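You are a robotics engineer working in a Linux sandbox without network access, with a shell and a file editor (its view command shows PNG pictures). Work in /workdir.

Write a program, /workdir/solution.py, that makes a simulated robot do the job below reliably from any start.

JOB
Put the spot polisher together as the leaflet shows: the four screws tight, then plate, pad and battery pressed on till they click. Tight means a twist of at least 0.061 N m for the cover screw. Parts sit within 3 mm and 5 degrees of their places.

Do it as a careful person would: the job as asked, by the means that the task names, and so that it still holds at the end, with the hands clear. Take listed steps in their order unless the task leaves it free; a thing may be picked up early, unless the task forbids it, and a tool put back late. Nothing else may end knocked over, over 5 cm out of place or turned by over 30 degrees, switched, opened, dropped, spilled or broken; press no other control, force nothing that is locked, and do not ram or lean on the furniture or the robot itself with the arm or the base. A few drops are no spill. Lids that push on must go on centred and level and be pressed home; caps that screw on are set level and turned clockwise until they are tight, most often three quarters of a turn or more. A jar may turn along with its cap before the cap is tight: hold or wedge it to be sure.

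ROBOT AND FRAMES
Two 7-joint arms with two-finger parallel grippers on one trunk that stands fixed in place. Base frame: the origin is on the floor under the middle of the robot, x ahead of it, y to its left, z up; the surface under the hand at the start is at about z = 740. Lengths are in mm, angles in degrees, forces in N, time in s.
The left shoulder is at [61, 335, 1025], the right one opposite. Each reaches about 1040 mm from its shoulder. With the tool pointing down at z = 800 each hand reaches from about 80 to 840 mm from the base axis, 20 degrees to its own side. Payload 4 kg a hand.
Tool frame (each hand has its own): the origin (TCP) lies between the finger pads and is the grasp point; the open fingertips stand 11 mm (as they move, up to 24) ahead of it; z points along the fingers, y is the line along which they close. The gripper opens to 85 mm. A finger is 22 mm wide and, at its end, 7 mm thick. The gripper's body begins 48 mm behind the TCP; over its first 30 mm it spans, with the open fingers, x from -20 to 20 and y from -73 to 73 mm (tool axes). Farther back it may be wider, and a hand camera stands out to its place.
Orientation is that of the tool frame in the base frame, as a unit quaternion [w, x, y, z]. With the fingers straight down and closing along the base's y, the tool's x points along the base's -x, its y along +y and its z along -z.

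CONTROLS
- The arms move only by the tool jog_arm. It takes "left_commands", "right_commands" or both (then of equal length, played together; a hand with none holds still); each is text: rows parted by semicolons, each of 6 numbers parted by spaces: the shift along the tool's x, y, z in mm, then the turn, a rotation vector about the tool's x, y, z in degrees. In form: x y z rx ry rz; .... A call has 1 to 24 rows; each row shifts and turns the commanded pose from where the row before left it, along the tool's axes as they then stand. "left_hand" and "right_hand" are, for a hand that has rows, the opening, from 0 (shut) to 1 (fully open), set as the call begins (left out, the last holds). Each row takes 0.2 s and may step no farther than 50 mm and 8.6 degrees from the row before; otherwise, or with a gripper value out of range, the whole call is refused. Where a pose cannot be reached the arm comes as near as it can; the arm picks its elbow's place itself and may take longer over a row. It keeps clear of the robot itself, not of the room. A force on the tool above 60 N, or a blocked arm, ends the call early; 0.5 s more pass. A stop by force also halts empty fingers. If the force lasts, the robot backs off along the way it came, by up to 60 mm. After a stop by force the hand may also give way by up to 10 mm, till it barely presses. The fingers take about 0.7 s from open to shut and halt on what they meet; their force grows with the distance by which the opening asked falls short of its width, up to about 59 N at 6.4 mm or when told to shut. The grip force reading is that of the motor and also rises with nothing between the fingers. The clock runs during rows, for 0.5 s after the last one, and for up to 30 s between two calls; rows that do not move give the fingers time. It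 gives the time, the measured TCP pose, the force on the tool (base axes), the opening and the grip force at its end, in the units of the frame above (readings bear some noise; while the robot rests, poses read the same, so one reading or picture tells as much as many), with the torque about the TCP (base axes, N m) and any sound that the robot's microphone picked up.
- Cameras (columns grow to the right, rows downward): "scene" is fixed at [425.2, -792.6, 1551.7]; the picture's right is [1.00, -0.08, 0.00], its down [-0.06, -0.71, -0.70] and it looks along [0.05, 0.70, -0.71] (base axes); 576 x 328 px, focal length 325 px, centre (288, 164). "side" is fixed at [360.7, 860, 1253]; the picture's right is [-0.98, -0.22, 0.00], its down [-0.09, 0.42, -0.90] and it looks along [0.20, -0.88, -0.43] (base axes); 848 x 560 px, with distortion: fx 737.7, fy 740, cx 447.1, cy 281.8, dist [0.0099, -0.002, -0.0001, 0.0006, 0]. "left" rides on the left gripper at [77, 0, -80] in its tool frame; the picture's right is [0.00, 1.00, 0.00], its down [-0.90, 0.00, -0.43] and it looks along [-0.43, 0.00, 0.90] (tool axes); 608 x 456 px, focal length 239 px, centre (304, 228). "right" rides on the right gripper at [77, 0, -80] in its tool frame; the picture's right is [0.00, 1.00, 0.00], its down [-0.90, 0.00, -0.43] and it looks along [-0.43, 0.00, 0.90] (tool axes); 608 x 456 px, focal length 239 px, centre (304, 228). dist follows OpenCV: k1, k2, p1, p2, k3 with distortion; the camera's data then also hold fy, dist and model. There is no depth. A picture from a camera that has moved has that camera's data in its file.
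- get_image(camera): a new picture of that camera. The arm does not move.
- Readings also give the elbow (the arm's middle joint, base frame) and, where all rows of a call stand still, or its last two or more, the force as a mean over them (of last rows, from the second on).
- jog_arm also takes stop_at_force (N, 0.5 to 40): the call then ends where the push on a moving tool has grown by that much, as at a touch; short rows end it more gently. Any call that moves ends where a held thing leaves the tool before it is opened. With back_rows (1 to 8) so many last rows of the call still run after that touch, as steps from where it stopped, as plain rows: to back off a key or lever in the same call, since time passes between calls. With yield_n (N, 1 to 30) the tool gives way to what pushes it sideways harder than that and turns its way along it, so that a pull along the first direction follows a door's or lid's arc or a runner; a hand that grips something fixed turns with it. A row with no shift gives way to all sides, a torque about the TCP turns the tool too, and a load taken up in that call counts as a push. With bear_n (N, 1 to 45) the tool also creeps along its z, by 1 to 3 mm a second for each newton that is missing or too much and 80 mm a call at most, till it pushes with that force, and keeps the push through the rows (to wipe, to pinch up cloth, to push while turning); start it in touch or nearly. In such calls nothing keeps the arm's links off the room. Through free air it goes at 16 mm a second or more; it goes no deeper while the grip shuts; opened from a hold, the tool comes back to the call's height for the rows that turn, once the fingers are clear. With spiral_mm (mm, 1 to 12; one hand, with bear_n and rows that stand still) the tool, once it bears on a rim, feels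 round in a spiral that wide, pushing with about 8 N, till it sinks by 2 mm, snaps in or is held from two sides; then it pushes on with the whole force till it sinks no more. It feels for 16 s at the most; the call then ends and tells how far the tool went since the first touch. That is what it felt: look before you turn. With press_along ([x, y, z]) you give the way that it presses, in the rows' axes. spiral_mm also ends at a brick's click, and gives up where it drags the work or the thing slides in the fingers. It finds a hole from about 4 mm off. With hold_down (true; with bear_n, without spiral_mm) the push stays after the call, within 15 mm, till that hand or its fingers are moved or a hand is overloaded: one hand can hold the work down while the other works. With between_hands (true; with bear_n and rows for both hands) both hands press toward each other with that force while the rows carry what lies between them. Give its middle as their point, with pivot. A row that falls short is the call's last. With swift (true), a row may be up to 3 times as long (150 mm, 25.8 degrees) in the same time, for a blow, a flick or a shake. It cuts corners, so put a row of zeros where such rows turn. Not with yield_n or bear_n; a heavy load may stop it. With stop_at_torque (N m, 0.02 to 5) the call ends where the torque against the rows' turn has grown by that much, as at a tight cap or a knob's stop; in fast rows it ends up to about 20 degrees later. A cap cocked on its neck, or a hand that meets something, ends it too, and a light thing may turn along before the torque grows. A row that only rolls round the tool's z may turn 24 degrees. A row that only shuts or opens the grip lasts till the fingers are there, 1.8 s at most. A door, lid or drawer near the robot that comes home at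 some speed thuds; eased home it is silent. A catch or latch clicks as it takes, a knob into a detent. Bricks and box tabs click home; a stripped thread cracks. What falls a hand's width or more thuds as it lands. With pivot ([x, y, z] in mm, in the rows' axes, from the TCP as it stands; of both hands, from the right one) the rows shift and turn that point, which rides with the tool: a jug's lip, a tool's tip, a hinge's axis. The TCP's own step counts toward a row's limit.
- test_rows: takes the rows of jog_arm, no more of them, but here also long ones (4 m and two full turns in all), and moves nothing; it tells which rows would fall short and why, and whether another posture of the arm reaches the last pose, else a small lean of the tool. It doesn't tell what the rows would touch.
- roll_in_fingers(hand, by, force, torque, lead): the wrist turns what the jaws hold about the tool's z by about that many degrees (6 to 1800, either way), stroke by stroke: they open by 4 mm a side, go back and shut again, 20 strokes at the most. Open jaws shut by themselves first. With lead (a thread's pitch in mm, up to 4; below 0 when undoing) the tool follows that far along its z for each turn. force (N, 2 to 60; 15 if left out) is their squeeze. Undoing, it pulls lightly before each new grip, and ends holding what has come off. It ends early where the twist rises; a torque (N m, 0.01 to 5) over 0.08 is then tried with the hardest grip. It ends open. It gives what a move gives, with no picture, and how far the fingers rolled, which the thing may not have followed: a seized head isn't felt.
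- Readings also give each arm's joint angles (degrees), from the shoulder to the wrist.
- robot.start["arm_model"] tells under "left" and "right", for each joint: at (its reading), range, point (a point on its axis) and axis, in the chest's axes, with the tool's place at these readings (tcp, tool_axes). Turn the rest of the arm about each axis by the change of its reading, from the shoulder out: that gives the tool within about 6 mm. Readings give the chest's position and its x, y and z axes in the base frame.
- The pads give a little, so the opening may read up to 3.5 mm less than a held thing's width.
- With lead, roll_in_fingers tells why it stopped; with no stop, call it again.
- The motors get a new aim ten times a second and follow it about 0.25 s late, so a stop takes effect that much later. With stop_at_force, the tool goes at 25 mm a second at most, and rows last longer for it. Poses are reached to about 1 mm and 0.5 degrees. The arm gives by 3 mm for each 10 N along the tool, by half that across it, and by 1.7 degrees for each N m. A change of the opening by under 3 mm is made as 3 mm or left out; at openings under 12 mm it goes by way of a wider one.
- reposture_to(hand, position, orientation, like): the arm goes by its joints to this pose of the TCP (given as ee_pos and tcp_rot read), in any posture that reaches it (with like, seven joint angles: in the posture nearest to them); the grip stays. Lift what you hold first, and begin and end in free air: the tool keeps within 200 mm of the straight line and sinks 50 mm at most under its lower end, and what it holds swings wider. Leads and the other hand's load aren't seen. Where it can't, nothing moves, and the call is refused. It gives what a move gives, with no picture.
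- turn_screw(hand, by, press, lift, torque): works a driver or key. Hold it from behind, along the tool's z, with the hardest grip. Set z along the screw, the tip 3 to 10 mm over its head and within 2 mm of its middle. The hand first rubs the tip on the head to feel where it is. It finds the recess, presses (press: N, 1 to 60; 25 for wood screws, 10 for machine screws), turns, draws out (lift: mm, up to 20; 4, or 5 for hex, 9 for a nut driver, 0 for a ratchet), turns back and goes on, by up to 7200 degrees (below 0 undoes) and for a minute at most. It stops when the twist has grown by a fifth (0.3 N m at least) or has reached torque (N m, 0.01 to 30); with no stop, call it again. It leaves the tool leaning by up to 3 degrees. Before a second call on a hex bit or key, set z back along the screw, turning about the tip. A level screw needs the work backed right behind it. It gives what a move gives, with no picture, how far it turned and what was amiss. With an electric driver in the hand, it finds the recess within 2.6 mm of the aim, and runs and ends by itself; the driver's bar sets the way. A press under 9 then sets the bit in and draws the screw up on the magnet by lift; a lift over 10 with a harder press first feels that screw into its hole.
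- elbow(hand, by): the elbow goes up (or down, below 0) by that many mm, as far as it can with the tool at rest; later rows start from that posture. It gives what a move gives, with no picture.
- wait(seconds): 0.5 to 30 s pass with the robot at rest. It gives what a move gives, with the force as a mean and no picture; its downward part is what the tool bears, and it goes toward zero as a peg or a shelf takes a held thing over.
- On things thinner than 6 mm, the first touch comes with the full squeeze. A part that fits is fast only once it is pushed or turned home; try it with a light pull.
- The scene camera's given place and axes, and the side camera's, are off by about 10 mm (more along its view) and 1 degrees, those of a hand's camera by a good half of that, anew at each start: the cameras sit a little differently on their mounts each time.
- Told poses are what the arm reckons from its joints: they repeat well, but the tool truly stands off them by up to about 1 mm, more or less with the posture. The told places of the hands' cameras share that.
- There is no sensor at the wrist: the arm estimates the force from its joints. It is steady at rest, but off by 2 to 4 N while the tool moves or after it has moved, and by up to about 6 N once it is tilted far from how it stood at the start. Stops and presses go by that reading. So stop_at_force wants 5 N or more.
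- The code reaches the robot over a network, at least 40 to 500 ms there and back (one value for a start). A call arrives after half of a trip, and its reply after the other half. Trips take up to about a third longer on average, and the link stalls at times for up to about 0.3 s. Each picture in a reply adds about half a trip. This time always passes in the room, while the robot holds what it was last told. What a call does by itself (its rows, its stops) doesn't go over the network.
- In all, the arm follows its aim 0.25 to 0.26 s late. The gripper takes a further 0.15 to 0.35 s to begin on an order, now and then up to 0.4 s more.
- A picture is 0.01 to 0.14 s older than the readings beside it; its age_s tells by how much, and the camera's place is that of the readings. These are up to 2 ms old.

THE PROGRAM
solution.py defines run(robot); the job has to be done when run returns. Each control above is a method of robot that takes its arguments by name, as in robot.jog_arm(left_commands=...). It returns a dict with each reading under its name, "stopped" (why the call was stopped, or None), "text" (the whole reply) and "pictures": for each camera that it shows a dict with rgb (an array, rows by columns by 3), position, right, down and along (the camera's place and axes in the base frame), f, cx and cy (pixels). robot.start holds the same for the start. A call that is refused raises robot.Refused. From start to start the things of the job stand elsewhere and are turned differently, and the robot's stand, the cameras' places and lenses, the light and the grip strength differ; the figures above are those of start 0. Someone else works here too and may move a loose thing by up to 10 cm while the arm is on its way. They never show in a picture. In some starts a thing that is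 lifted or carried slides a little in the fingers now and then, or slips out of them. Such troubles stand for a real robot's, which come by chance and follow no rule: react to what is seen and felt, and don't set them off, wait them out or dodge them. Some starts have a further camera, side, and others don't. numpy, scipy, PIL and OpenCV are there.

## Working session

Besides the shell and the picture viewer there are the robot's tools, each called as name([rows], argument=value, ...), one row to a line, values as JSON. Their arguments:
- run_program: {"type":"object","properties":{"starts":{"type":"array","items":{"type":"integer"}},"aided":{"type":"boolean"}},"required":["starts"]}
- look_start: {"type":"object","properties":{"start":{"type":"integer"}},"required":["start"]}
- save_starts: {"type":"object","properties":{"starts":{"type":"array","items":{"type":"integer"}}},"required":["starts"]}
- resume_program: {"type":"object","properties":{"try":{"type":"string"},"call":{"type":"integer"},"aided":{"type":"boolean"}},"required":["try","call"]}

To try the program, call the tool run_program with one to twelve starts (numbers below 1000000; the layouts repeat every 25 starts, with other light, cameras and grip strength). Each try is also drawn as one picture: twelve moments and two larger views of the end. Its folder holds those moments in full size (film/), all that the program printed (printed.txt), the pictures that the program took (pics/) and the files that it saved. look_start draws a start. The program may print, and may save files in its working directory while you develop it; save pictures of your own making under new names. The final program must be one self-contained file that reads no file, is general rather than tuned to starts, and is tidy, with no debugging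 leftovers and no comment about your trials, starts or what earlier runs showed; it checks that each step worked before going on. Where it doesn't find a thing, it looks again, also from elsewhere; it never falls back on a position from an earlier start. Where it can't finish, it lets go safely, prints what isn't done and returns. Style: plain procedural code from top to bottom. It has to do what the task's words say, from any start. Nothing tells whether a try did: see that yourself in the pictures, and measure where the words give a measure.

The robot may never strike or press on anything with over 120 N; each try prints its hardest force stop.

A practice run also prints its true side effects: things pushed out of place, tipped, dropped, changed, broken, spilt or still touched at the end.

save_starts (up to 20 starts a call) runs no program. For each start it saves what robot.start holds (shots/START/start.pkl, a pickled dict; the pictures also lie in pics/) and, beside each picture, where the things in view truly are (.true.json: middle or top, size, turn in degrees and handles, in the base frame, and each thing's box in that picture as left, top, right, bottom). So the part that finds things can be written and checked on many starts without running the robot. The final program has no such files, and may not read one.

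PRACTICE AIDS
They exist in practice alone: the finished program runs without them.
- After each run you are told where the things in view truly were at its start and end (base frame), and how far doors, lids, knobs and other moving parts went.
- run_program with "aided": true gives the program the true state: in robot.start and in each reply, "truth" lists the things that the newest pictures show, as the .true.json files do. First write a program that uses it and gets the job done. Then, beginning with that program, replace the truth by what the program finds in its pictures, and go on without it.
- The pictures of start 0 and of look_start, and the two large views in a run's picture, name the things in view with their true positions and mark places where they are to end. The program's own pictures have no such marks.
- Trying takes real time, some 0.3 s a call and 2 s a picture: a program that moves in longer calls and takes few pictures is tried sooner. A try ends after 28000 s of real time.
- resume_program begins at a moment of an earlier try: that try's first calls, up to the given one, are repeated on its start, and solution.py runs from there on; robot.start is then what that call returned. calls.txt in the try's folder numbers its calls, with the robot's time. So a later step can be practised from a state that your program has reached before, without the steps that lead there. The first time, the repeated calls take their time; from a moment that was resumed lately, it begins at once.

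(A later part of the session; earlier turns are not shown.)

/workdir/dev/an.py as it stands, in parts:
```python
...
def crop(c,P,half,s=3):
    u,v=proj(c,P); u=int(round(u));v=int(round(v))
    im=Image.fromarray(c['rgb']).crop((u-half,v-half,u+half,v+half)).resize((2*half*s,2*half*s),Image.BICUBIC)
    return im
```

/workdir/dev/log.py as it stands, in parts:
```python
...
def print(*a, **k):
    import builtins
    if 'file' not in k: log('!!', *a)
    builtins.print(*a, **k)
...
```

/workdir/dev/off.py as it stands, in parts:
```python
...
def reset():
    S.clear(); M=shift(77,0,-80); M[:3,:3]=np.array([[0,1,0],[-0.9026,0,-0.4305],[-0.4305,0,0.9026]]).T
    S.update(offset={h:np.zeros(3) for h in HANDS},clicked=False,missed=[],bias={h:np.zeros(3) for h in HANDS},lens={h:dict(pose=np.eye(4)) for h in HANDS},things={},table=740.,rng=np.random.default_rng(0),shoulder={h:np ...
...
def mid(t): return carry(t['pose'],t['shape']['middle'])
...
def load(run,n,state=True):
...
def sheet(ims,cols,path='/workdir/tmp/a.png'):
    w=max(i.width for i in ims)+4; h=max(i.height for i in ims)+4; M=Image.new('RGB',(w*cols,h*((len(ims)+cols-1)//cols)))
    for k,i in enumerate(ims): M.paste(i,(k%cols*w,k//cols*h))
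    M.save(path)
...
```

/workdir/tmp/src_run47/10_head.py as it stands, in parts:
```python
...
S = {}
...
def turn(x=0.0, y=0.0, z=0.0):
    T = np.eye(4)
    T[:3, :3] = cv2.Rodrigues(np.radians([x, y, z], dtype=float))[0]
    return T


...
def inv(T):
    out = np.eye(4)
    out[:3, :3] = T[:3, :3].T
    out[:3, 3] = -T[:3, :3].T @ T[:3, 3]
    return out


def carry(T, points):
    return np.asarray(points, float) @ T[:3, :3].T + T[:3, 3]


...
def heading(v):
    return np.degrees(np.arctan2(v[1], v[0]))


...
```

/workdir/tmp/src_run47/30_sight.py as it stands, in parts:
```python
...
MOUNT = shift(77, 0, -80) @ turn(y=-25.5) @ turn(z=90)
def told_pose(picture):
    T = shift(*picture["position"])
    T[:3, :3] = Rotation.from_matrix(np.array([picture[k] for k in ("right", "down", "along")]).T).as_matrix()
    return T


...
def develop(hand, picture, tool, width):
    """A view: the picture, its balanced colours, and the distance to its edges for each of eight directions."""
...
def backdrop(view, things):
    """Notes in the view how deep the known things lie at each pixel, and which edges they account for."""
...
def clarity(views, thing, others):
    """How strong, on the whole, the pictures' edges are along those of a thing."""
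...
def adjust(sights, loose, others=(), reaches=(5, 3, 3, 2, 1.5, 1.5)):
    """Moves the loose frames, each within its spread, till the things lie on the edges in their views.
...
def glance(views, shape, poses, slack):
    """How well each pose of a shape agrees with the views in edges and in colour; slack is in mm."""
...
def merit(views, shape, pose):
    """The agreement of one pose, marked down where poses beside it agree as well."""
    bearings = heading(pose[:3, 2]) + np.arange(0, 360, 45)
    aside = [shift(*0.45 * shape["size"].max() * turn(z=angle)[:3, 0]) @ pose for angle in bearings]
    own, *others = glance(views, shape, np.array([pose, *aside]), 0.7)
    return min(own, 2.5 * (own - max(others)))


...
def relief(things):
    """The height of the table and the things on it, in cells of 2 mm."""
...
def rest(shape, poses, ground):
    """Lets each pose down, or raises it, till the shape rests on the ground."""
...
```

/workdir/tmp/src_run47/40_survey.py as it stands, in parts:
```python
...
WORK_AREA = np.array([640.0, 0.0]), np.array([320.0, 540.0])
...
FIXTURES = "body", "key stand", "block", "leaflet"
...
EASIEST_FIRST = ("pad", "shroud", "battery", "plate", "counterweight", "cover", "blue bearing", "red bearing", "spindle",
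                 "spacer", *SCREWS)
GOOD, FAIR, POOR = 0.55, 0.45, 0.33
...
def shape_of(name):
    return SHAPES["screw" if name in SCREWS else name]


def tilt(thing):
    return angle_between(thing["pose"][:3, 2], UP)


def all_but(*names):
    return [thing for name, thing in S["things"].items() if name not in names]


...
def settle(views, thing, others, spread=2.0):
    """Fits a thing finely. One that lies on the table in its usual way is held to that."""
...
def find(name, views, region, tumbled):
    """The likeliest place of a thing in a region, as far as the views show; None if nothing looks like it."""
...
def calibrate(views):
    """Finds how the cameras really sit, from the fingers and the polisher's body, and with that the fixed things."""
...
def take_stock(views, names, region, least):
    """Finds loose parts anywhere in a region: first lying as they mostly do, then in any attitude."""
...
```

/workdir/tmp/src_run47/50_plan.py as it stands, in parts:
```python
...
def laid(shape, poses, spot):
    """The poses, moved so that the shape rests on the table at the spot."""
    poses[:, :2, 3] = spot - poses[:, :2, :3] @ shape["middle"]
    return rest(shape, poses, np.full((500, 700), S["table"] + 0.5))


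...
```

run_program(starts=[9908,8720,7480,9319])

```text
start 9908: the program ran to its end; ended at 5496 s after 2835 calls; force stops 0; side effects: none; picture: runs/047_start9908/film.png
truly, at the start (base frame, mm): small red bearing middle [471.0, 46.0, 746.0], turned 76.0 degrees; spindle gear middle [664.0, 28.0, 776.0], turned 29.0 degrees; gear cover middle [599.0, 338.0, 751.0], turned 70.0 degrees; large blue bearing middle [389.0, 7.0, 747.0], turned -158.0 degrees; spindle spacer middle [485.0, 108.0, 744.0], turned 14.0 degrees; brass counterweight middle [387.0, 70.0, 746.0], turned -108.0 degrees; head shroud middle [696.0, 309.0, 761.0], turned 9.0 degrees; cover screw middle [505.0, -238.0, 743.0], turned -15.0 degrees; cover screw middle [690.0, 50.0, 743.0], turned -13.0 degrees; cover screw middle [635.0, -197.0, 743.0], turned 49.0 degrees; cover screw middle [652.0, -291.0, 743.0], turned -23.0 degrees; backing plate middle [681.0, -73.0, 755.0], turned 56.0 degrees; spot pad middle [457.0, -36.0, 751.0], turned 30.0 degrees; slim battery pack middle [755.0, -392.0, 769.0], turned 28.0 degrees; tee hex key middle [605.0, -295.0, 797.0], turned -90.0 degrees
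truly, at the end (base frame, mm): small red bearing middle [581.0, 140.0, 788.0], turned 78.0 degrees; spindle gear middle [581.0, 140.0, 825.0], turned -56.0 degrees; gear cover middle [580.0, 140.0, 814.0], turned 0.0 degrees; large blue bearing middle [389.0, 7.0, 747.0], turned -158.0 degrees; spindle spacer middle [485.0, 108.0, 744.0], turned 14.0 degrees; brass counterweight middle [387.0, 70.0, 746.0], turned -108.0 degrees; head shroud middle [696.0, 309.0, 761.0], turned 9.0 degrees; cover screw middle [529.0, -267.0, 743.0], turned 13.0 degrees; cover screw middle [607.0, 167.0, 807.0], turned 79.0 degrees; cover screw middle [635.0, -197.0, 743.0], turned 49.0 degrees; cover screw middle [553.0, 167.0, 807.0], turned 165.0 degrees; backing plate middle [441.0, -160.0, 755.0], turned 156.0 degrees; spot pad middle [457.0, -36.0, 751.0], turned 30.0 degrees; slim battery pack middle [755.0, -392.0, 769.0], turned 28.0 degrees; tee hex key middle [604.0, -296.0, 797.0], turned -89.0 degrees
the screw 3 slipped out; trying again
the screw 3 is no longer where it was; trying again
there is no way to get at the screw 3; trying again
the fingers did not close on the screw 3 as they should; trying again
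there is no way to get at the screw 3; trying again
Stopped: the screw 3 is nowhere to be seen. Not done: mount screw 3, mount screw 4, run down screw 1, run down screw 2, run down screw 3, run down screw 4, tighten screw 1, tighten screw 2, tighten screw 3, tighten screw 4, mount blue bearing, mount spacer, mount counterweight, mount shroud, mount plate, press plate, mount pad, press pad, mount battery, press battery.

start 8720: the program ran to its end; ended at 2047 s after 913 calls; force stops 0; side effects: none; picture: runs/047_start8720/film.png
truly, at the start (base frame, mm): small red bearing middle [615.0, 278.0, 746.0], turned -152.0 degrees; spindle gear middle [445.0, 2.0, 780.0], turned -113.0 degrees; gear cover middle [382.0, 410.0, 751.0], turned 159.0 degrees; large blue bearing middle [575.0, 448.0, 747.0], turned 109.0 degrees; spindle spacer middle [652.0, 410.0, 744.0], turned -28.0 degrees; brass counterweight middle [697.0, 152.0, 746.0], turned -4.0 degrees; head shroud middle [843.0, 449.0, 761.0], turned -125.0 degrees; cover screw middle [685.0, 7.0, 743.0], turned -50.0 degrees; cover screw middle [515.0, -138.0, 743.0], turned -82.0 degrees; cover screw middle [732.0, 58.0, 743.0], turned -69.0 degrees; cover screw middle [495.0, -385.0, 743.0], turned -172.0 degrees; backing plate middle [798.0, 40.0, 755.0], turned 19.0 degrees; spot pad middle [467.0, 191.0, 751.0], turned -81.0 degrees; slim battery pack middle [786.0, -88.0, 769.0], turned 174.0 degrees; tee hex key middle [605.0, -245.0, 797.0], turned -90.0 degrees
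truly, at the end (base frame, mm): small red bearing middle [580.0, 190.0, 788.0], turned -165.0 degrees; spindle gear middle [580.0, 190.0, 825.0], turned 83.0 degrees; gear cover middle [580.0, 190.0, 814.0], turned -180.0 degrees; large blue bearing middle [580.0, 190.0, 825.0], turned -16.0 degrees; spindle spacer middle [580.0, 190.0, 836.0], turned -96.0 degrees; brass counterweight middle [580.0, 185.0, 847.0], turned -89.0 degrees; head shroud middle [580.0, 190.0, 830.0], turned -25.0 degrees; cover screw middle [553.0, 163.0, 802.0], turned -20.0 degrees; cover screw middle [607.0, 163.0, 802.0], turned -105.0 degrees; cover screw middle [607.0, 217.0, 802.0], turned 77.0 degrees; cover screw middle [553.0, 217.0, 802.0], turned 157.0 degrees; backing plate middle [580.0, 190.0, 869.0], turned 19.0 degrees; spot pad middle [580.0, 190.0, 889.0], turned 125.0 degrees; slim battery pack middle [580.0, -30.0, 809.0], turned -90.0 degrees; tee hex key middle [605.0, -245.0, 797.0], turned -90.0 degrees
the screw 1 slipped out; trying again
the screw 2 slipped out; trying again
the shroud slipped out; trying again
The spot polisher is assembled.

start 7480: the program ran to its end; ended at 2315 s after 890 calls; force stops 0; side effects: none; picture: runs/047_start7480/film.png
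truly, at the start (base frame, mm): small red bearing middle [522.0, 374.0, 746.0], turned 161.0 degrees; spindle gear middle [453.0, -355.0, 755.0], turned -72.0 degrees; gear cover middle [534.0, 220.0, 751.0], turned 18.0 degrees; large blue bearing middle [690.0, -42.0, 747.0], turned 18.0 degrees; spindle spacer middle [771.0, -38.0, 744.0], turned -20.0 degrees; brass counterweight middle [432.0, 0.0, 746.0], turned 9.0 degrees; head shroud middle [718.0, 138.0, 761.0], turned -141.0 degrees; cover screw middle [387.0, -184.0, 743.0], turned 155.0 degrees; cover screw middle [799.0, -304.0, 743.0], turned -51.0 degrees; cover screw middle [712.0, -288.0, 754.0], turned 125.0 degrees; cover screw middle [411.0, -66.0, 743.0], turned -104.0 degrees; backing plate middle [642.0, -257.0, 755.0], turned 130.0 degrees; spot pad middle [709.0, 325.0, 751.0], turned -5.0 degrees; slim battery pack middle [756.0, -408.0, 769.0], turned -151.0 degrees; tee hex key middle [605.0, -345.0, 797.0], turned -90.0 degrees
truly, at the end (base frame, mm): small red bearing middle [580.0, 90.0, 788.0], turned -45.0 degrees; spindle gear middle [580.0, 90.0, 825.0], turned 27.0 degrees; gear cover middle [580.0, 90.0, 814.0], turned 90.0 degrees; large blue bearing middle [580.0, 90.0, 825.0], turned -55.0 degrees; spindle spacer middle [580.0, 90.0, 836.0], turned -5.0 degrees; brass counterweight middle [580.0, 85.0, 847.0], turned -91.0 degrees; head shroud middle [580.0, 90.0, 830.0], turned -179.0 degrees; cover screw middle [607.0, 63.0, 802.0], turned -79.0 degrees; cover screw middle [553.0, 117.0, 802.0], turned 84.0 degrees; cover screw middle [553.0, 63.0, 802.0], turned -44.0 degrees; cover screw middle [607.0, 117.0, 802.0], turned 40.0 degrees; backing plate middle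 [580.0, 90.0, 869.0], turned 139.0 degrees; spot pad middle [580.0, 90.0, 889.0], turned -81.0 degrees; slim battery pack middle [580.0, -130.0, 809.0], turned -90.0 degrees; tee hex key middle [605.0, -345.0, 797.0], turned -90.0 degrees
the screw 4 slipped out; trying again
The spot polisher is assembled.

start 9319: the program ran to its end; ended at 2173 s after 899 calls; force stops 0; side effects: none; picture: runs/047_start9319/film.png
truly, at the start (base frame, mm): small red bearing middle [466.0, -214.0, 746.0], turned 135.0 degrees; spindle gear middle [643.0, -319.0, 780.0], turned 106.0 degrees; gear cover middle [559.0, 137.0, 751.0], turned 86.0 degrees; large blue bearing middle [808.0, 190.0, 747.0], turned -51.0 degrees; spindle spacer middle [750.0, -256.0, 744.0], turned 76.0 degrees; brass counterweight middle [479.0, 66.0, 746.0], turned 58.0 degrees; head shroud middle [721.0, 109.0, 761.0], turned 18.0 degrees; cover screw middle [480.0, -408.0, 743.0], turned -129.0 degrees; cover screw middle [698.0, -182.0, 743.0], turned -83.0 degrees; cover screw middle [513.0, -245.0, 743.0], turned -116.0 degrees; cover screw middle [798.0, -301.0, 743.0], turned 50.0 degrees; backing plate middle [699.0, -62.0, 755.0], turned -37.0 degrees; spot pad middle [384.0, -250.0, 751.0], turned 67.0 degrees; slim battery pack middle [798.0, -460.0, 770.0], turned -178.0 degrees; tee hex key middle [605.0, -495.0, 797.0], turned -90.0 degrees
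truly, at the end (base frame, mm): small red bearing middle [580.0, -60.0, 788.0], turned -61.0 degrees; spindle gear middle [580.0, -60.0, 825.0], turned -88.0 degrees; gear cover middle [580.0, -60.0, 814.0], turned -90.0 degrees; large blue bearing middle [580.0, -60.0, 825.0], turned -102.0 degrees; spindle spacer middle [580.0, -60.0, 836.0], turned 48.0 degrees; brass counterweight middle [580.0, -64.0, 847.0], turned -89.0 degrees; head shroud middle [580.0, -60.0, 830.0], turned -55.0 degrees; cover screw middle [607.0, -87.0, 802.0], turned -113.0 degrees; cover screw middle [553.0, -87.0, 802.0], turned -107.0 degrees; cover screw middle [553.0, -33.0, 802.0], turned 52.0 degrees; cover screw middle [607.0, -33.0, 802.0], turned 39.0 degrees; backing plate middle [580.0, -60.0, 869.0], turned -116.0 degrees; spot pad middle [580.0, -60.0, 889.0], turned -141.0 degrees; slim battery pack middle [580.0, -280.0, 809.0], turned 89.0 degrees; tee hex key middle [605.0, -495.0, 797.0], turned -90.0 degrees; red scrap tray middle [510.0, 790.0, 753.0], turned -90.0 degrees
the red bearing slipped out; trying again
the screw 1 slipped out; trying again
the fingers did not close on the screw 3 as they should; trying again
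The spot polisher is assembled.
```

```bash
cd /workdir; R=runs/047_start9908; ls $R; ls $R/pics | wc -l; ls $R/pics | sed -n 100,110p; sed -n 200,206p $R/calls.txt; cat $R/pics/$(ls $R/pics | grep json | sed -n 60p) | head -c 900; du -sh runs; df -h . | tail -1
```

```text
calls.txt
film
film.png
pics
printed.txt
solution.py
2216
1043_left.png
1046_right.json
1046_right.png
1048_right.json
1048_right.png
104_left.json
104_left.png
1050_right.json
1050_right.png
1052_right.json
1052_right.png
200 468.5 s jog_arm
201 469.9 s jog_arm
202 471.6 s jog_arm
203 473.1 s jog_arm
204 474.9 s jog_arm
205 475.9 s jog_arm
206 480.4 s jog_arm
{"position": [755.2, 199.6, 1054.6], "right": [-0.0063, -1.0, -0.0049], "down": [-1.0, 0.0063, 0.0066], "along": [-0.0065, 0.005, -1.0], "f": 239.1, "cx": 304.0, "cy": 228.0, "age_s": 0.05}29G	runs
/dev/vda        252G   31G   51G  38% /
```

View /workdir/runs/047_start9908/film.png

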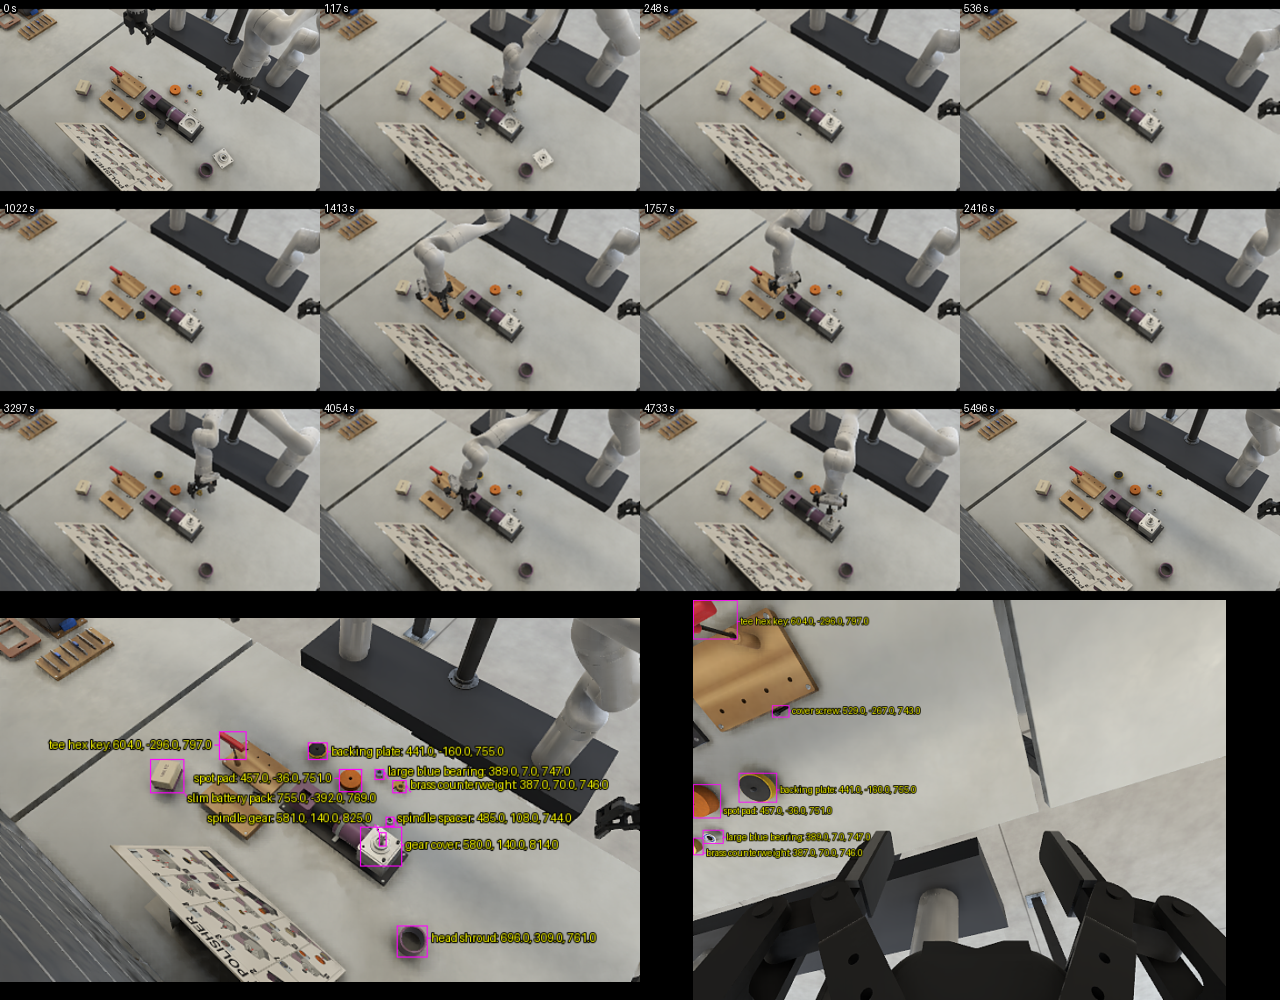

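```bash
cd /workdir && cat > dev/raw.py <<'E'
# offline views of a run without logs
exec(open('/workdir/dev/off.py').read())
import json
def pics(run):
    fs=[f for f in glob.glob(f'/workdir/runs/{run}/pics/*.json') if f.endswith(('left.json','right.json'))]
    return sorted(fs,key=lambda f:int(os.path.basename(f).split('_')[0]))
def num(f): return int(os.path.basename(f).split('_')[0])
def raw(f,width=85,fix=True):
    p=json.load(open(f)); p['rgb']=np.array(Image.open(f[:-4]+'png').convert('RGB')); hand='left' if 'left' in f[-10:] else 'right'
    v=develop(hand,p,told_pose(p)@inv(MOUNT),width); v['rgb']=p['rgb']; v['n']=num(f)
    if fix and S['things']:
        adjust([(v,S['things'][n]) for n in FIXTURES[:3]],[(v,[0.8,0.8,0.6,0,0,0])],all_but(),(4,2,1.5,1.5))
    return v
def setup(run):
    reset(); c=f'/workdir/tmp/cal_{run}.pkl'
    if not os.path.exists(c):
        V=[raw(f) for f in pics(run)[:14]]; calibrate(V); take_stock(V,EASIEST_FIRST,WORK_AREA,FAIR)
        pickle.dump((S['lens'],S['table'],{k:t['pose'] for k,t in S['things'].items()},{k:t['merit'] for k,t in S['things'].items()}),open(c,'wb'))
    S['lens'],S['table'],P,M=pickle.load(open(c,'rb')); S['things']={k:dict(shape=shape_of(k),pose=p,merit=M[k]) for k,p in P.items()}
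E
cat > tmp/v.py <<'E'
exec(open('dev/raw.py').read())
run='047_start9908'; setup(run)
for k,t in S['things'].items(): print(k,mid(t),'%.2f'%t['merit'])
T={int(l.split()[0]):l.split()[1] for l in open(f'runs/{run}/calls.txt') if l[0].isdigit()}
out=[]
for f in pics(run):
    p=json.load(open(f)); P=told_pose(p)@inv(MOUNT)
    if 130<num(f)<420: out.append('%d%s:%s'%(num(f),f[-6],','.join('%.0f'%x for x in P[:3,3])))
print(' '.join(out))
E
time python3 tmp/v.py
```

```text
body [580.46  32.88 772.75] 0.88
key stand [ 579.88 -250.9   794.2 ] 0.95
block [ 710.06 -210.9   750.12] 0.94
leaflet [896.24  26.74 875.33] 0.96
pad [457.07 -36.12 750.43] 0.84
shroud [696.29 309.16 760.65] 0.75
battery [ 754.22 -392.48  768.42] 0.74
plate [681.07 -73.61 755.2 ] 0.81
counterweight [387.02  69.66 745.52] 0.77
cover [599.73 338.25 750.41] 0.75
blue bearing [389.16   7.55 746.58] 0.76
red bearing [471.84  45.67 745.46] 0.67
spindle [664.47  27.18 775.93] 0.63
spacer [484.81 108.16 743.97] 0.80
screw 1 [ 652.05 -291.02  743.1 ] 0.70
screw 2 [ 505.18 -237.89  743.23] 0.67
screw 3 [690.4   50.19 743.06] 0.65
screw 4 [ 635.16 -198.07  742.95] 0.55
131t:492,200,846 135t:601,-233,818 138t:724,-238,822 141t:616,-181,791 146t:653,-251,791 154t:538,176,850 162t:463,213,858 164t:453,172,859 166t:600,211,857 169t:555,143,862 171t:589,-62,834 174t:669,56,807 177t:689,63,801 189t:446,-82,792 192t:386,-71,774 195t:473,-153,809 200t:405,-182,792 207t:618,184,849 214t:577,244,859 216t:519,221,841 219t:690,158,858 223t:421,-279,790 226t:545,-156,822 229t:399,-242,789 232t:500,-197,791 241t:468,-164,793 244t:473,-272,793 247t:503,-243,811 249t:510,-231,807 253t:451,-254,789 255t:461,-270,789 259t:514,-197,787 266t:440,-268,788 269t:569,-151,820 273t:425,-227,789 276t:482,400,950 278t:690,401,950 280t:721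,200,950 282t:681,11,951 284t:501,31,950 286t:470,200,951 290t:482,-400,949 292t:692,-402,950 294t:722,-200,950 296t:682,-10,949 298t:501,-31,950 300t:471,-200,951 302t:625,-169,788 305t:725,-225,823 309t:707,-147,805 312t:701,-121,786 315t:552,-164,818 318t:543,-231,787 321t:558,-161,860 323t:654,-1,841 326t:499,5,843 330t:546,153,888 333t:524,21,843 336t:738,157,769 339t:666,173,895 341t:569,248,884 343t:519,154,912 345t:466,63,786 348t:522,228,819 352t:400,86,769 355t:440,-64,787 358t:417,-82,786 361t:530,-130,787 364t:431,451,919 366t:641,450,920 368t:669,249,921 371t:631,61,920 373t:452,81,920 375t:421,250,919 378t:431,-451,920 380t:642,-449,919 382t:672,-251,920 384t:631,-61,920 386t:451,-82,921 388t:422,-251,919 391t:481,401,950 394t:690,401,950 396t:721,200,950 398t:681,11,950 400t:501,31,951 402t:471,200,949 405t:483,-400,950 407t:692,-401,951 409t:721,-200,950 411t:681,-11,949 413t:502,-32,950 415t:472,-200,950 418t:627,-169,788
real	1m6.785s
user	1m11.773s
sys	0m1.965s
```

```bash
cd /workdir && cat > tmp/v.py <<'E'
exec(open('dev/raw.py').read())
run='047_start9908'; setup(run)
F={num(f):f for f in pics(run)}
N=[223,229,232,241,244,247,249,253,255,259,266,269,273,290,300,318]
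V=[raw(F[n]) for n in N]
sheet([crop(v,[525,-255,745],60,2.2) for v in V],4)
E
python3 tmp/v.py; sed -n 229,266p runs/047_start9908/calls.txt | tr '\n' ';'
```

```text
229 558.4 s jog_arm;230 558.5 s get_image;231 559.9 s jog_arm;232 562.3 s jog_arm;233 562.4 s get_image;234 563.6 s jog_arm;235 567.4 s jog_arm;236 567.5 s get_image;237 574.2 s jog_arm;238 577.4 s jog_arm;239 577.5 s get_image;240 580.4 s jog_arm;241 580.5 s get_image;242 583.3 s jog_arm;243 583.4 s get_image;244 586.1 s jog_arm;245 586.2 s get_image;246 589.8 s jog_arm;247 589.9 s get_image;248 593.0 s jog_arm;249 593.1 s get_image;250 596.3 s jog_arm;251 598.6 s jog_arm;252 598.7 s get_image;253 601.5 s jog_arm;254 601.6 s get_image;255 604.5 s jog_arm;256 604.6 s get_image;257 607.3 s jog_arm;258 607.4 s get_image;259 611.1 s jog_arm;260 611.2 s get_image;261 614.3 s jog_arm;262 614.4 s get_image;263 624.5 s jog_arm;264 624.6 s get_image;265 626.1 s jog_arm;266 628.2 s jog_arm;
```

View /workdir/tmp/a.png

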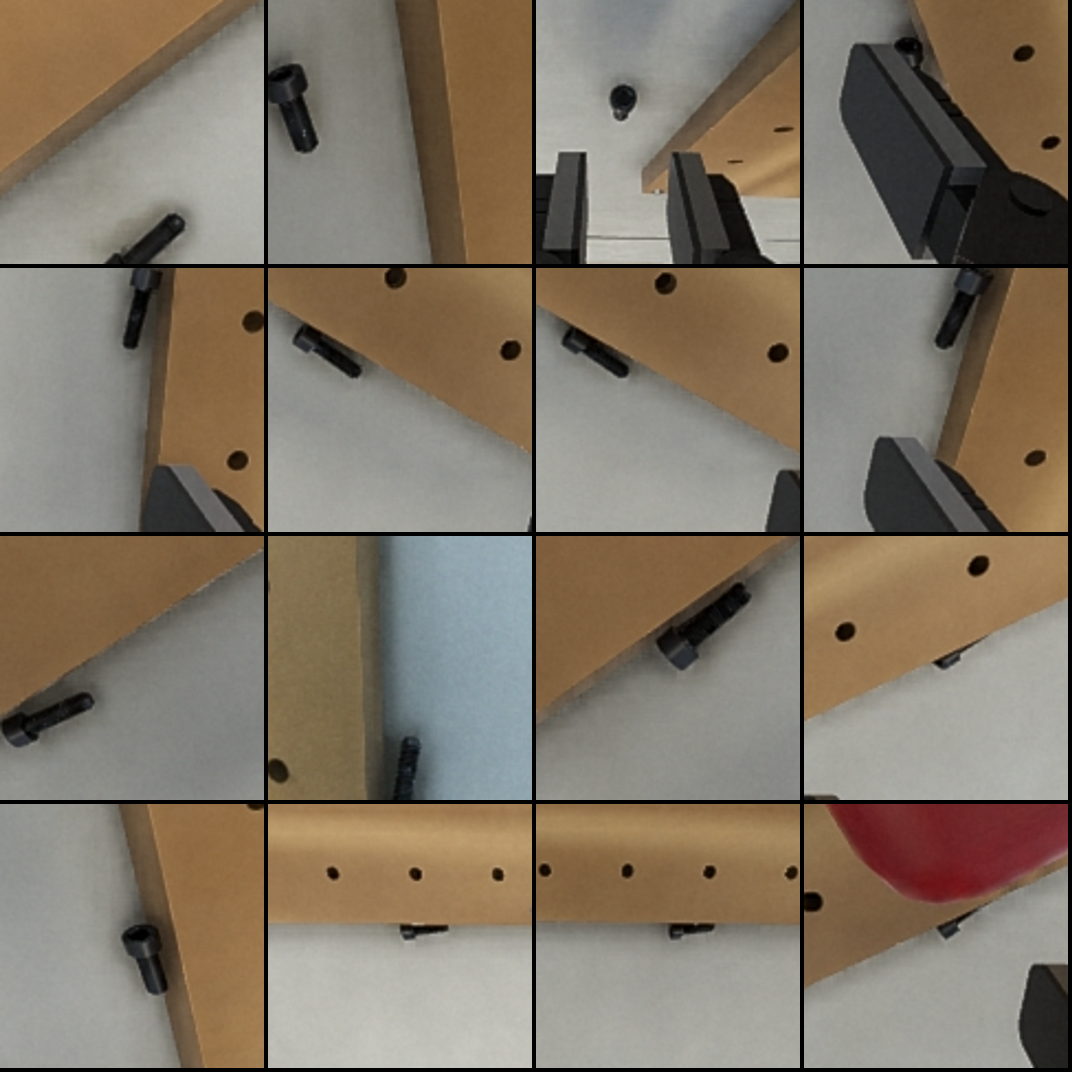

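```bash
cd /workdir && cat > tmp/v.py <<'E'
exec(open('dev/raw.py').read())
run='047_start9908'; setup(run)
F={num(f):f for f in pics(run)}
for k in ('screw 1','screw 2','screw 3'): S['things'].pop(k)
name='screw 3'; shape=shape_of(name); others=all_but(name)
ims=[]
for N in [266,269,273],[276,278,280,282,284,286,290,292,294,296,298,300],[312,315,318]:
    V=[raw(F[n]) for n in N]
    for v in V: backdrop(v,others)
    P=laid(shape,np.array([turn(z=a)@turn(y=84) for a in (-100,-90,-80,-70)]),np.array([528.5,-267]))
    xs=[settle(V,dict(shape=shape,pose=p),others) for p in P]; x=max(xs,key=lambda x:x['merit'])
    print(N[0],'true: merit %.2f'%x['merit'],mid(x),'hd %.0f'%heading(x['pose'][:3,2]),'tilt %.0f'%tilt(x),'glance %.2f merit %.2f clarity %.2f'%(glance(V,shape,x['pose'][None],0.7)[0],merit(V,shape,x['pose']),clarity(V,x,others)),'xmax %.1f'%carry(x['pose'],shape['skin'])[:,0].max(),
       'lift %.1f'%(rest(shape,x['pose'][None].copy(),cv2.erode(relief(others),np.ones((3,3))))[0]-x['pose'])[2,3])
    for reg in (np.array([528,-267.]),np.full(2,25.)),(np.array([528,-267.]),np.full(2,200.)),WORK_AREA:
        for t in False,True:
            y=find(name,V,reg,t); print('   ',reg[1],t,y and ('%.2f'%y['merit'],mid(y)))
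    if len(N)==3: ims+=[crop(v,mid(x),30,5,[x,S['things']['key stand']],[*others,x]) for v in V]
sheet(ims,3)
E
python3 tmp/v.py
```

```text
266 true: merit 0.34 [ 528.55 -267.43  743.18] hd -76 tilt 84 glance 0.23 merit 0.22 clarity 0.47 xmax 535.4 lift 9.7
    [25. 25.] False ('0.51', array([ 528.49, -267.69,  742.87]))
    [25. 25.] True ('0.52', array([ 528.5 , -267.67,  742.83]))
    [200. 200.] False ('0.51', array([ 528.48, -267.68,  742.87]))
    [200. 200.] True ('0.52', array([ 528.49, -267.68,  742.86]))
    [320. 540.] False ('0.51', array([ 528.48, -267.68,  742.85]))
    [320. 540.] True ('0.52', array([ 528.48, -267.68,  742.9 ]))
276 true: merit 0.46 [ 528.93 -266.6   743.31] hd -72 tilt 84 glance 0.24 merit 0.24 clarity 0.68 xmax 536.3 lift 9.8
    [25. 25.] False ('0.46', array([ 528.89, -266.6 ,  743.29]))
    [25. 25.] True ('0.46', array([ 529.12, -262.66,  751.68]))
    [200. 200.] False ('0.37', array([ 622.43, -110.01,  748.17]))
    [200. 200.] True ('0.30', array([ 621.73, -123.8 ,  755.66]))
    [320. 540.] False ('0.20', array([686.57, 310.64, 743.24]))
    [320. 540.] True ('0.37', array([687.24, 302.03, 744.27]))
312 true: merit 0.34 [ 528.85 -267.34  743.33] hd -66 tilt 84 glance 0.09 merit 0.08 clarity 0.60 xmax 537.2 lift 9.7
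    [25. 25.] False ('0.25', array([ 526.07, -250.31,  743.22]))
    [25. 25.] True ('0.25', array([ 527.02, -249.95,  743.21]))
    [200. 200.] False ('0.30', array([678.13, -68.31, 767.15]))
    [200. 200.] True ('0.39', array([686.73, -84.62, 773.99]))
    [320. 540.] False ('0.26', array([ 748.72, -200.49,  763.35]))
    [320. 540.] True ('0.35', array([ 749.16, -175.76,  760.17]))
```

View /workdir/tmp/a.png

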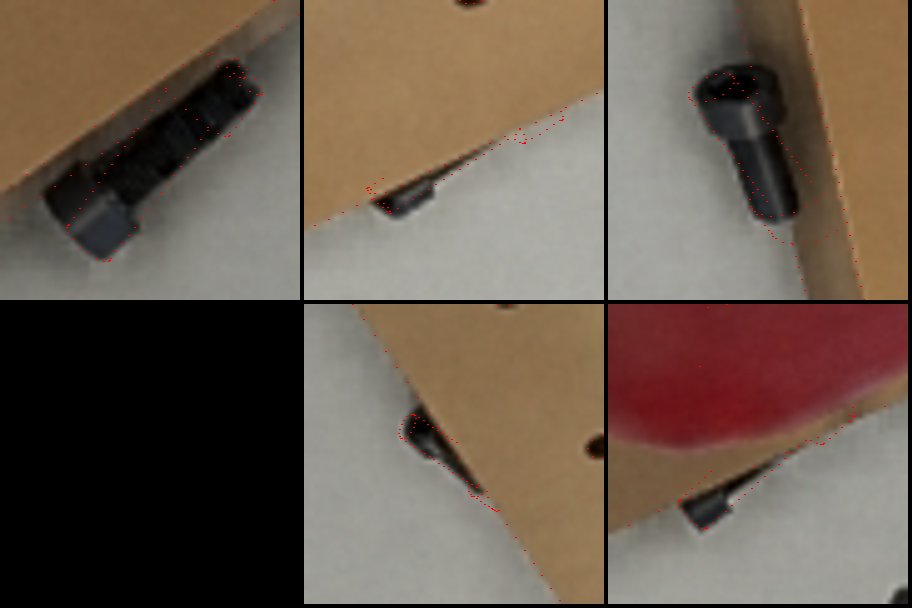

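```bash
cd /workdir; wc -l src/*.py solution.py; cat src/40_survey.py
```

```text
    90 src/10_head.py
   254 src/15_shapes.py
   119 src/20_arm.py
   360 src/30_sight.py
   115 src/40_survey.py
   229 src/45_ways.py
   242 src/50_plan.py
   445 src/60_work.py
  1854 solution.py
  3708 total


# ---------------------------------------------------------------- finding things

WORK_AREA = np.array([640.0, 0.0]), np.array([320.0, 540.0])
TABLE = WORK_AREA[0], np.array([420.0, 690.0])
FIXTURES = "body", "key stand", "block", "leaflet"
SCREWS = "screw 1", "screw 2", "screw 3", "screw 4"
EASIEST_FIRST = ("pad", "shroud", "battery", "plate", "counterweight", "cover", "blue bearing", "red bearing", "spindle",
                 "spacer", *SCREWS)
GOOD, FAIR, POOR = 0.55, 0.45, 0.33
ALLOWANCE = 0.12  # added to the merit of a part that is sunk into something


def shape_of(name):
    return SHAPES["screw" if name in SCREWS else name]


def tilt(thing):
    return angle_between(thing["pose"][:3, 2], UP)


def all_but(*names):
    return [thing for name, thing in S["things"].items() if name not in names]


def about_middle(thing, T):
    """The thing's pose after a turn T, given in base axes, about its middle."""
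    return shift(*middle(thing)) @ T @ shift(*-middle(thing)) @ thing["pose"]


def pocket():
    """The middle of the mouth of the block's pocket."""
    return carry(S["things"]["block"]["pose"], (0, -35, 22))


def pocketed(thing):
    """Whether a thing is a screw that stands in the block's pocket: it shows poorly there, and only its head sticks out."""
    return thing["shape"] is SHAPES["screw"] and (np.abs(middle(thing) - pocket() + 8 * UP) < (10, 14, 3.5)).all()


def settle(views, thing, others, spread=2.0):
    """Fits a thing finely. One that lies on the table in its usual way is held to that."""
    sights = [(view, thing) for view in views]
    adjust(sights, [(thing, spread * np.array([1, 1, 1, 2, 2, 2]))], others, (3, 2, 2, 1.5))
    if thing["shape"].get("reversible") and tilt(thing) > 90:
        thing["pose"] = thing["pose"] @ shift(z=thing["shape"]["size"][2]) @ turn(x=180)
    lie, axis = thing["shape"]["lies"][0], thing["pose"][:3, 2]
    flat = about_middle(thing, swing(axis, (turn(z=heading(axis)) @ turn(y=lie))[:3, 2]))
    flat = rest(thing["shape"], flat[None], np.full((500, 700), S["table"]))[0]
    if abs(tilt(thing) - lie) < 4 + lie / 15 and middle(thing)[2] < carry(flat, thing["shape"]["middle"])[2] + 2:
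        thing["pose"] = flat
        adjust(sights, [(thing, [1, 1, 0.3, 0, 0, 2])], others, (2, 1.5, 1.5))
    for view in views:
        backdrop(view, others)
    oddness = min(90, *(abs(tilt(thing) - usual) for usual in thing["shape"]["lies"])) / 1500
    agreement = (merit(views, thing["shape"], thing["pose"]) + clarity(views, thing, others)) / 2
    thing["merit"] = agreement - oddness + ALLOWANCE * pocketed(thing)
    return thing


def find(name, views, region, tumbled):
    """The likeliest place of a thing in a region, as far as the views show; None if nothing looks like it."""
    shape, others = shape_of(name), all_but(name)
    regions = [region, (pocket()[:2], np.full(2, 14.0))] if name in SCREWS and region[1].min() > 100 else [region]
    found = [settle(views, dict(shape=shape, pose=pose), others)
             for area in regions for pose in search(views, shape, others, tumbled, area)]
    found = [thing for thing in found if (np.abs(middle(thing)[:2] - TABLE[0]) < TABLE[1]).all()
             and not any(twin["shape"] is shape and norm(middle(twin) - middle(thing)) < 6 for twin in others)]
    return max(found, key=lambda thing: thing["merit"], default=None)


def calibrate(views):
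    """Finds how the cameras really sit, from the fingers and the polisher's body, and with that the fixed things."""
    pads = []
    for hand in HANDS:
        own = [view for view in views if view["hand"] == hand]
        ideal = fingers(np.eye(4), own[0]["width"])
        still = [dict(view, pose=MOUNT, gripper=ideal, depth=np.full(view["code"].shape, 1e4), fresh=np.ones(view["code"].shape))
                 for view in own]
        best, eye = np.zeros(3), camera(still[0])
        for slack in 5, 2.5, 1.2:
            offsets = best + S["rng"].normal(size=(1000, 3)) * slack * (1.3, 1.3, 3)
            poses = np.array([eye @ shift(*-offset) @ inv(eye) @ ideal["pose"] for offset in offsets])
            best = offsets[np.argmax(glance(still, ideal["shape"], poses, slack))]
        S["lens"][hand]["pose"] = S["lens"][hand]["pose"] @ shift(*best)
        pads += [(view, ideal) for view in still]
    lenses = [(S["lens"][hand], [4, 4, 4, 1, 1, 1]) for hand in HANDS]
    adjust(pads, [(lens, [3, 3, 3, 0, 0, 1]) for lens, _ in lenses])
    for name in FIXTURES:
        found = [dict(shape=SHAPES[name], pose=pose) for _ in range(2)
                 for pose in search(views, SHAPES[name], all_but(), False, (WORK_AREA[0], WORK_AREA[1] + 190))]
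        for thing in found:
            adjust([(view, thing) for view in views], [(thing, [9, 9, 3, 0.5, 0.5, 3])], all_but(), (9, 6, 4, 3, 2, 2))
            thing["merit"] = glance(views, thing["shape"], thing["pose"][None], 2)[0]
        if not found:
            raise Trouble("the %s is not to be seen" % name)
        fixture = S["things"][name] = max(found, key=lambda thing: thing["merit"])
        if name != "leaflet":
            fixture["pose"] = shift(*fixture["pose"][:3, 3]) @ turn(z=heading(fixture["pose"][:3, 0]))
            loose = [(thing, [5, 5, 5, 0, 0, 3]) for thing in all_but()] + [(view, [0.3] * 3 + [0.03] * 3) for view in views]
            adjust(pads + list(itertools.product(views, all_but())), lenses + loose, all_but(), (7, 5, 3, 2, 1.5, 1.5))
            S["table"] = S["things"]["body"]["pose"][2, 3]


def take_stock(views, names, region, least):
    """Finds loose parts anywhere in a region: first lying as they mostly do, then in any attitude."""
    for name in names:
        S["things"].pop(name, None)
    for attitudes, enough in ([False], GOOD), ([False, True], least):
        for name in (name for name in names if name not in S["things"]):
            found = [find(name, views, region, tumbled) for tumbled in attitudes]
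            found = [thing for thing in found if thing and thing["merit"] > enough]
            if found:
                S["things"][name] = max(found, key=lambda thing: thing["merit"])
```

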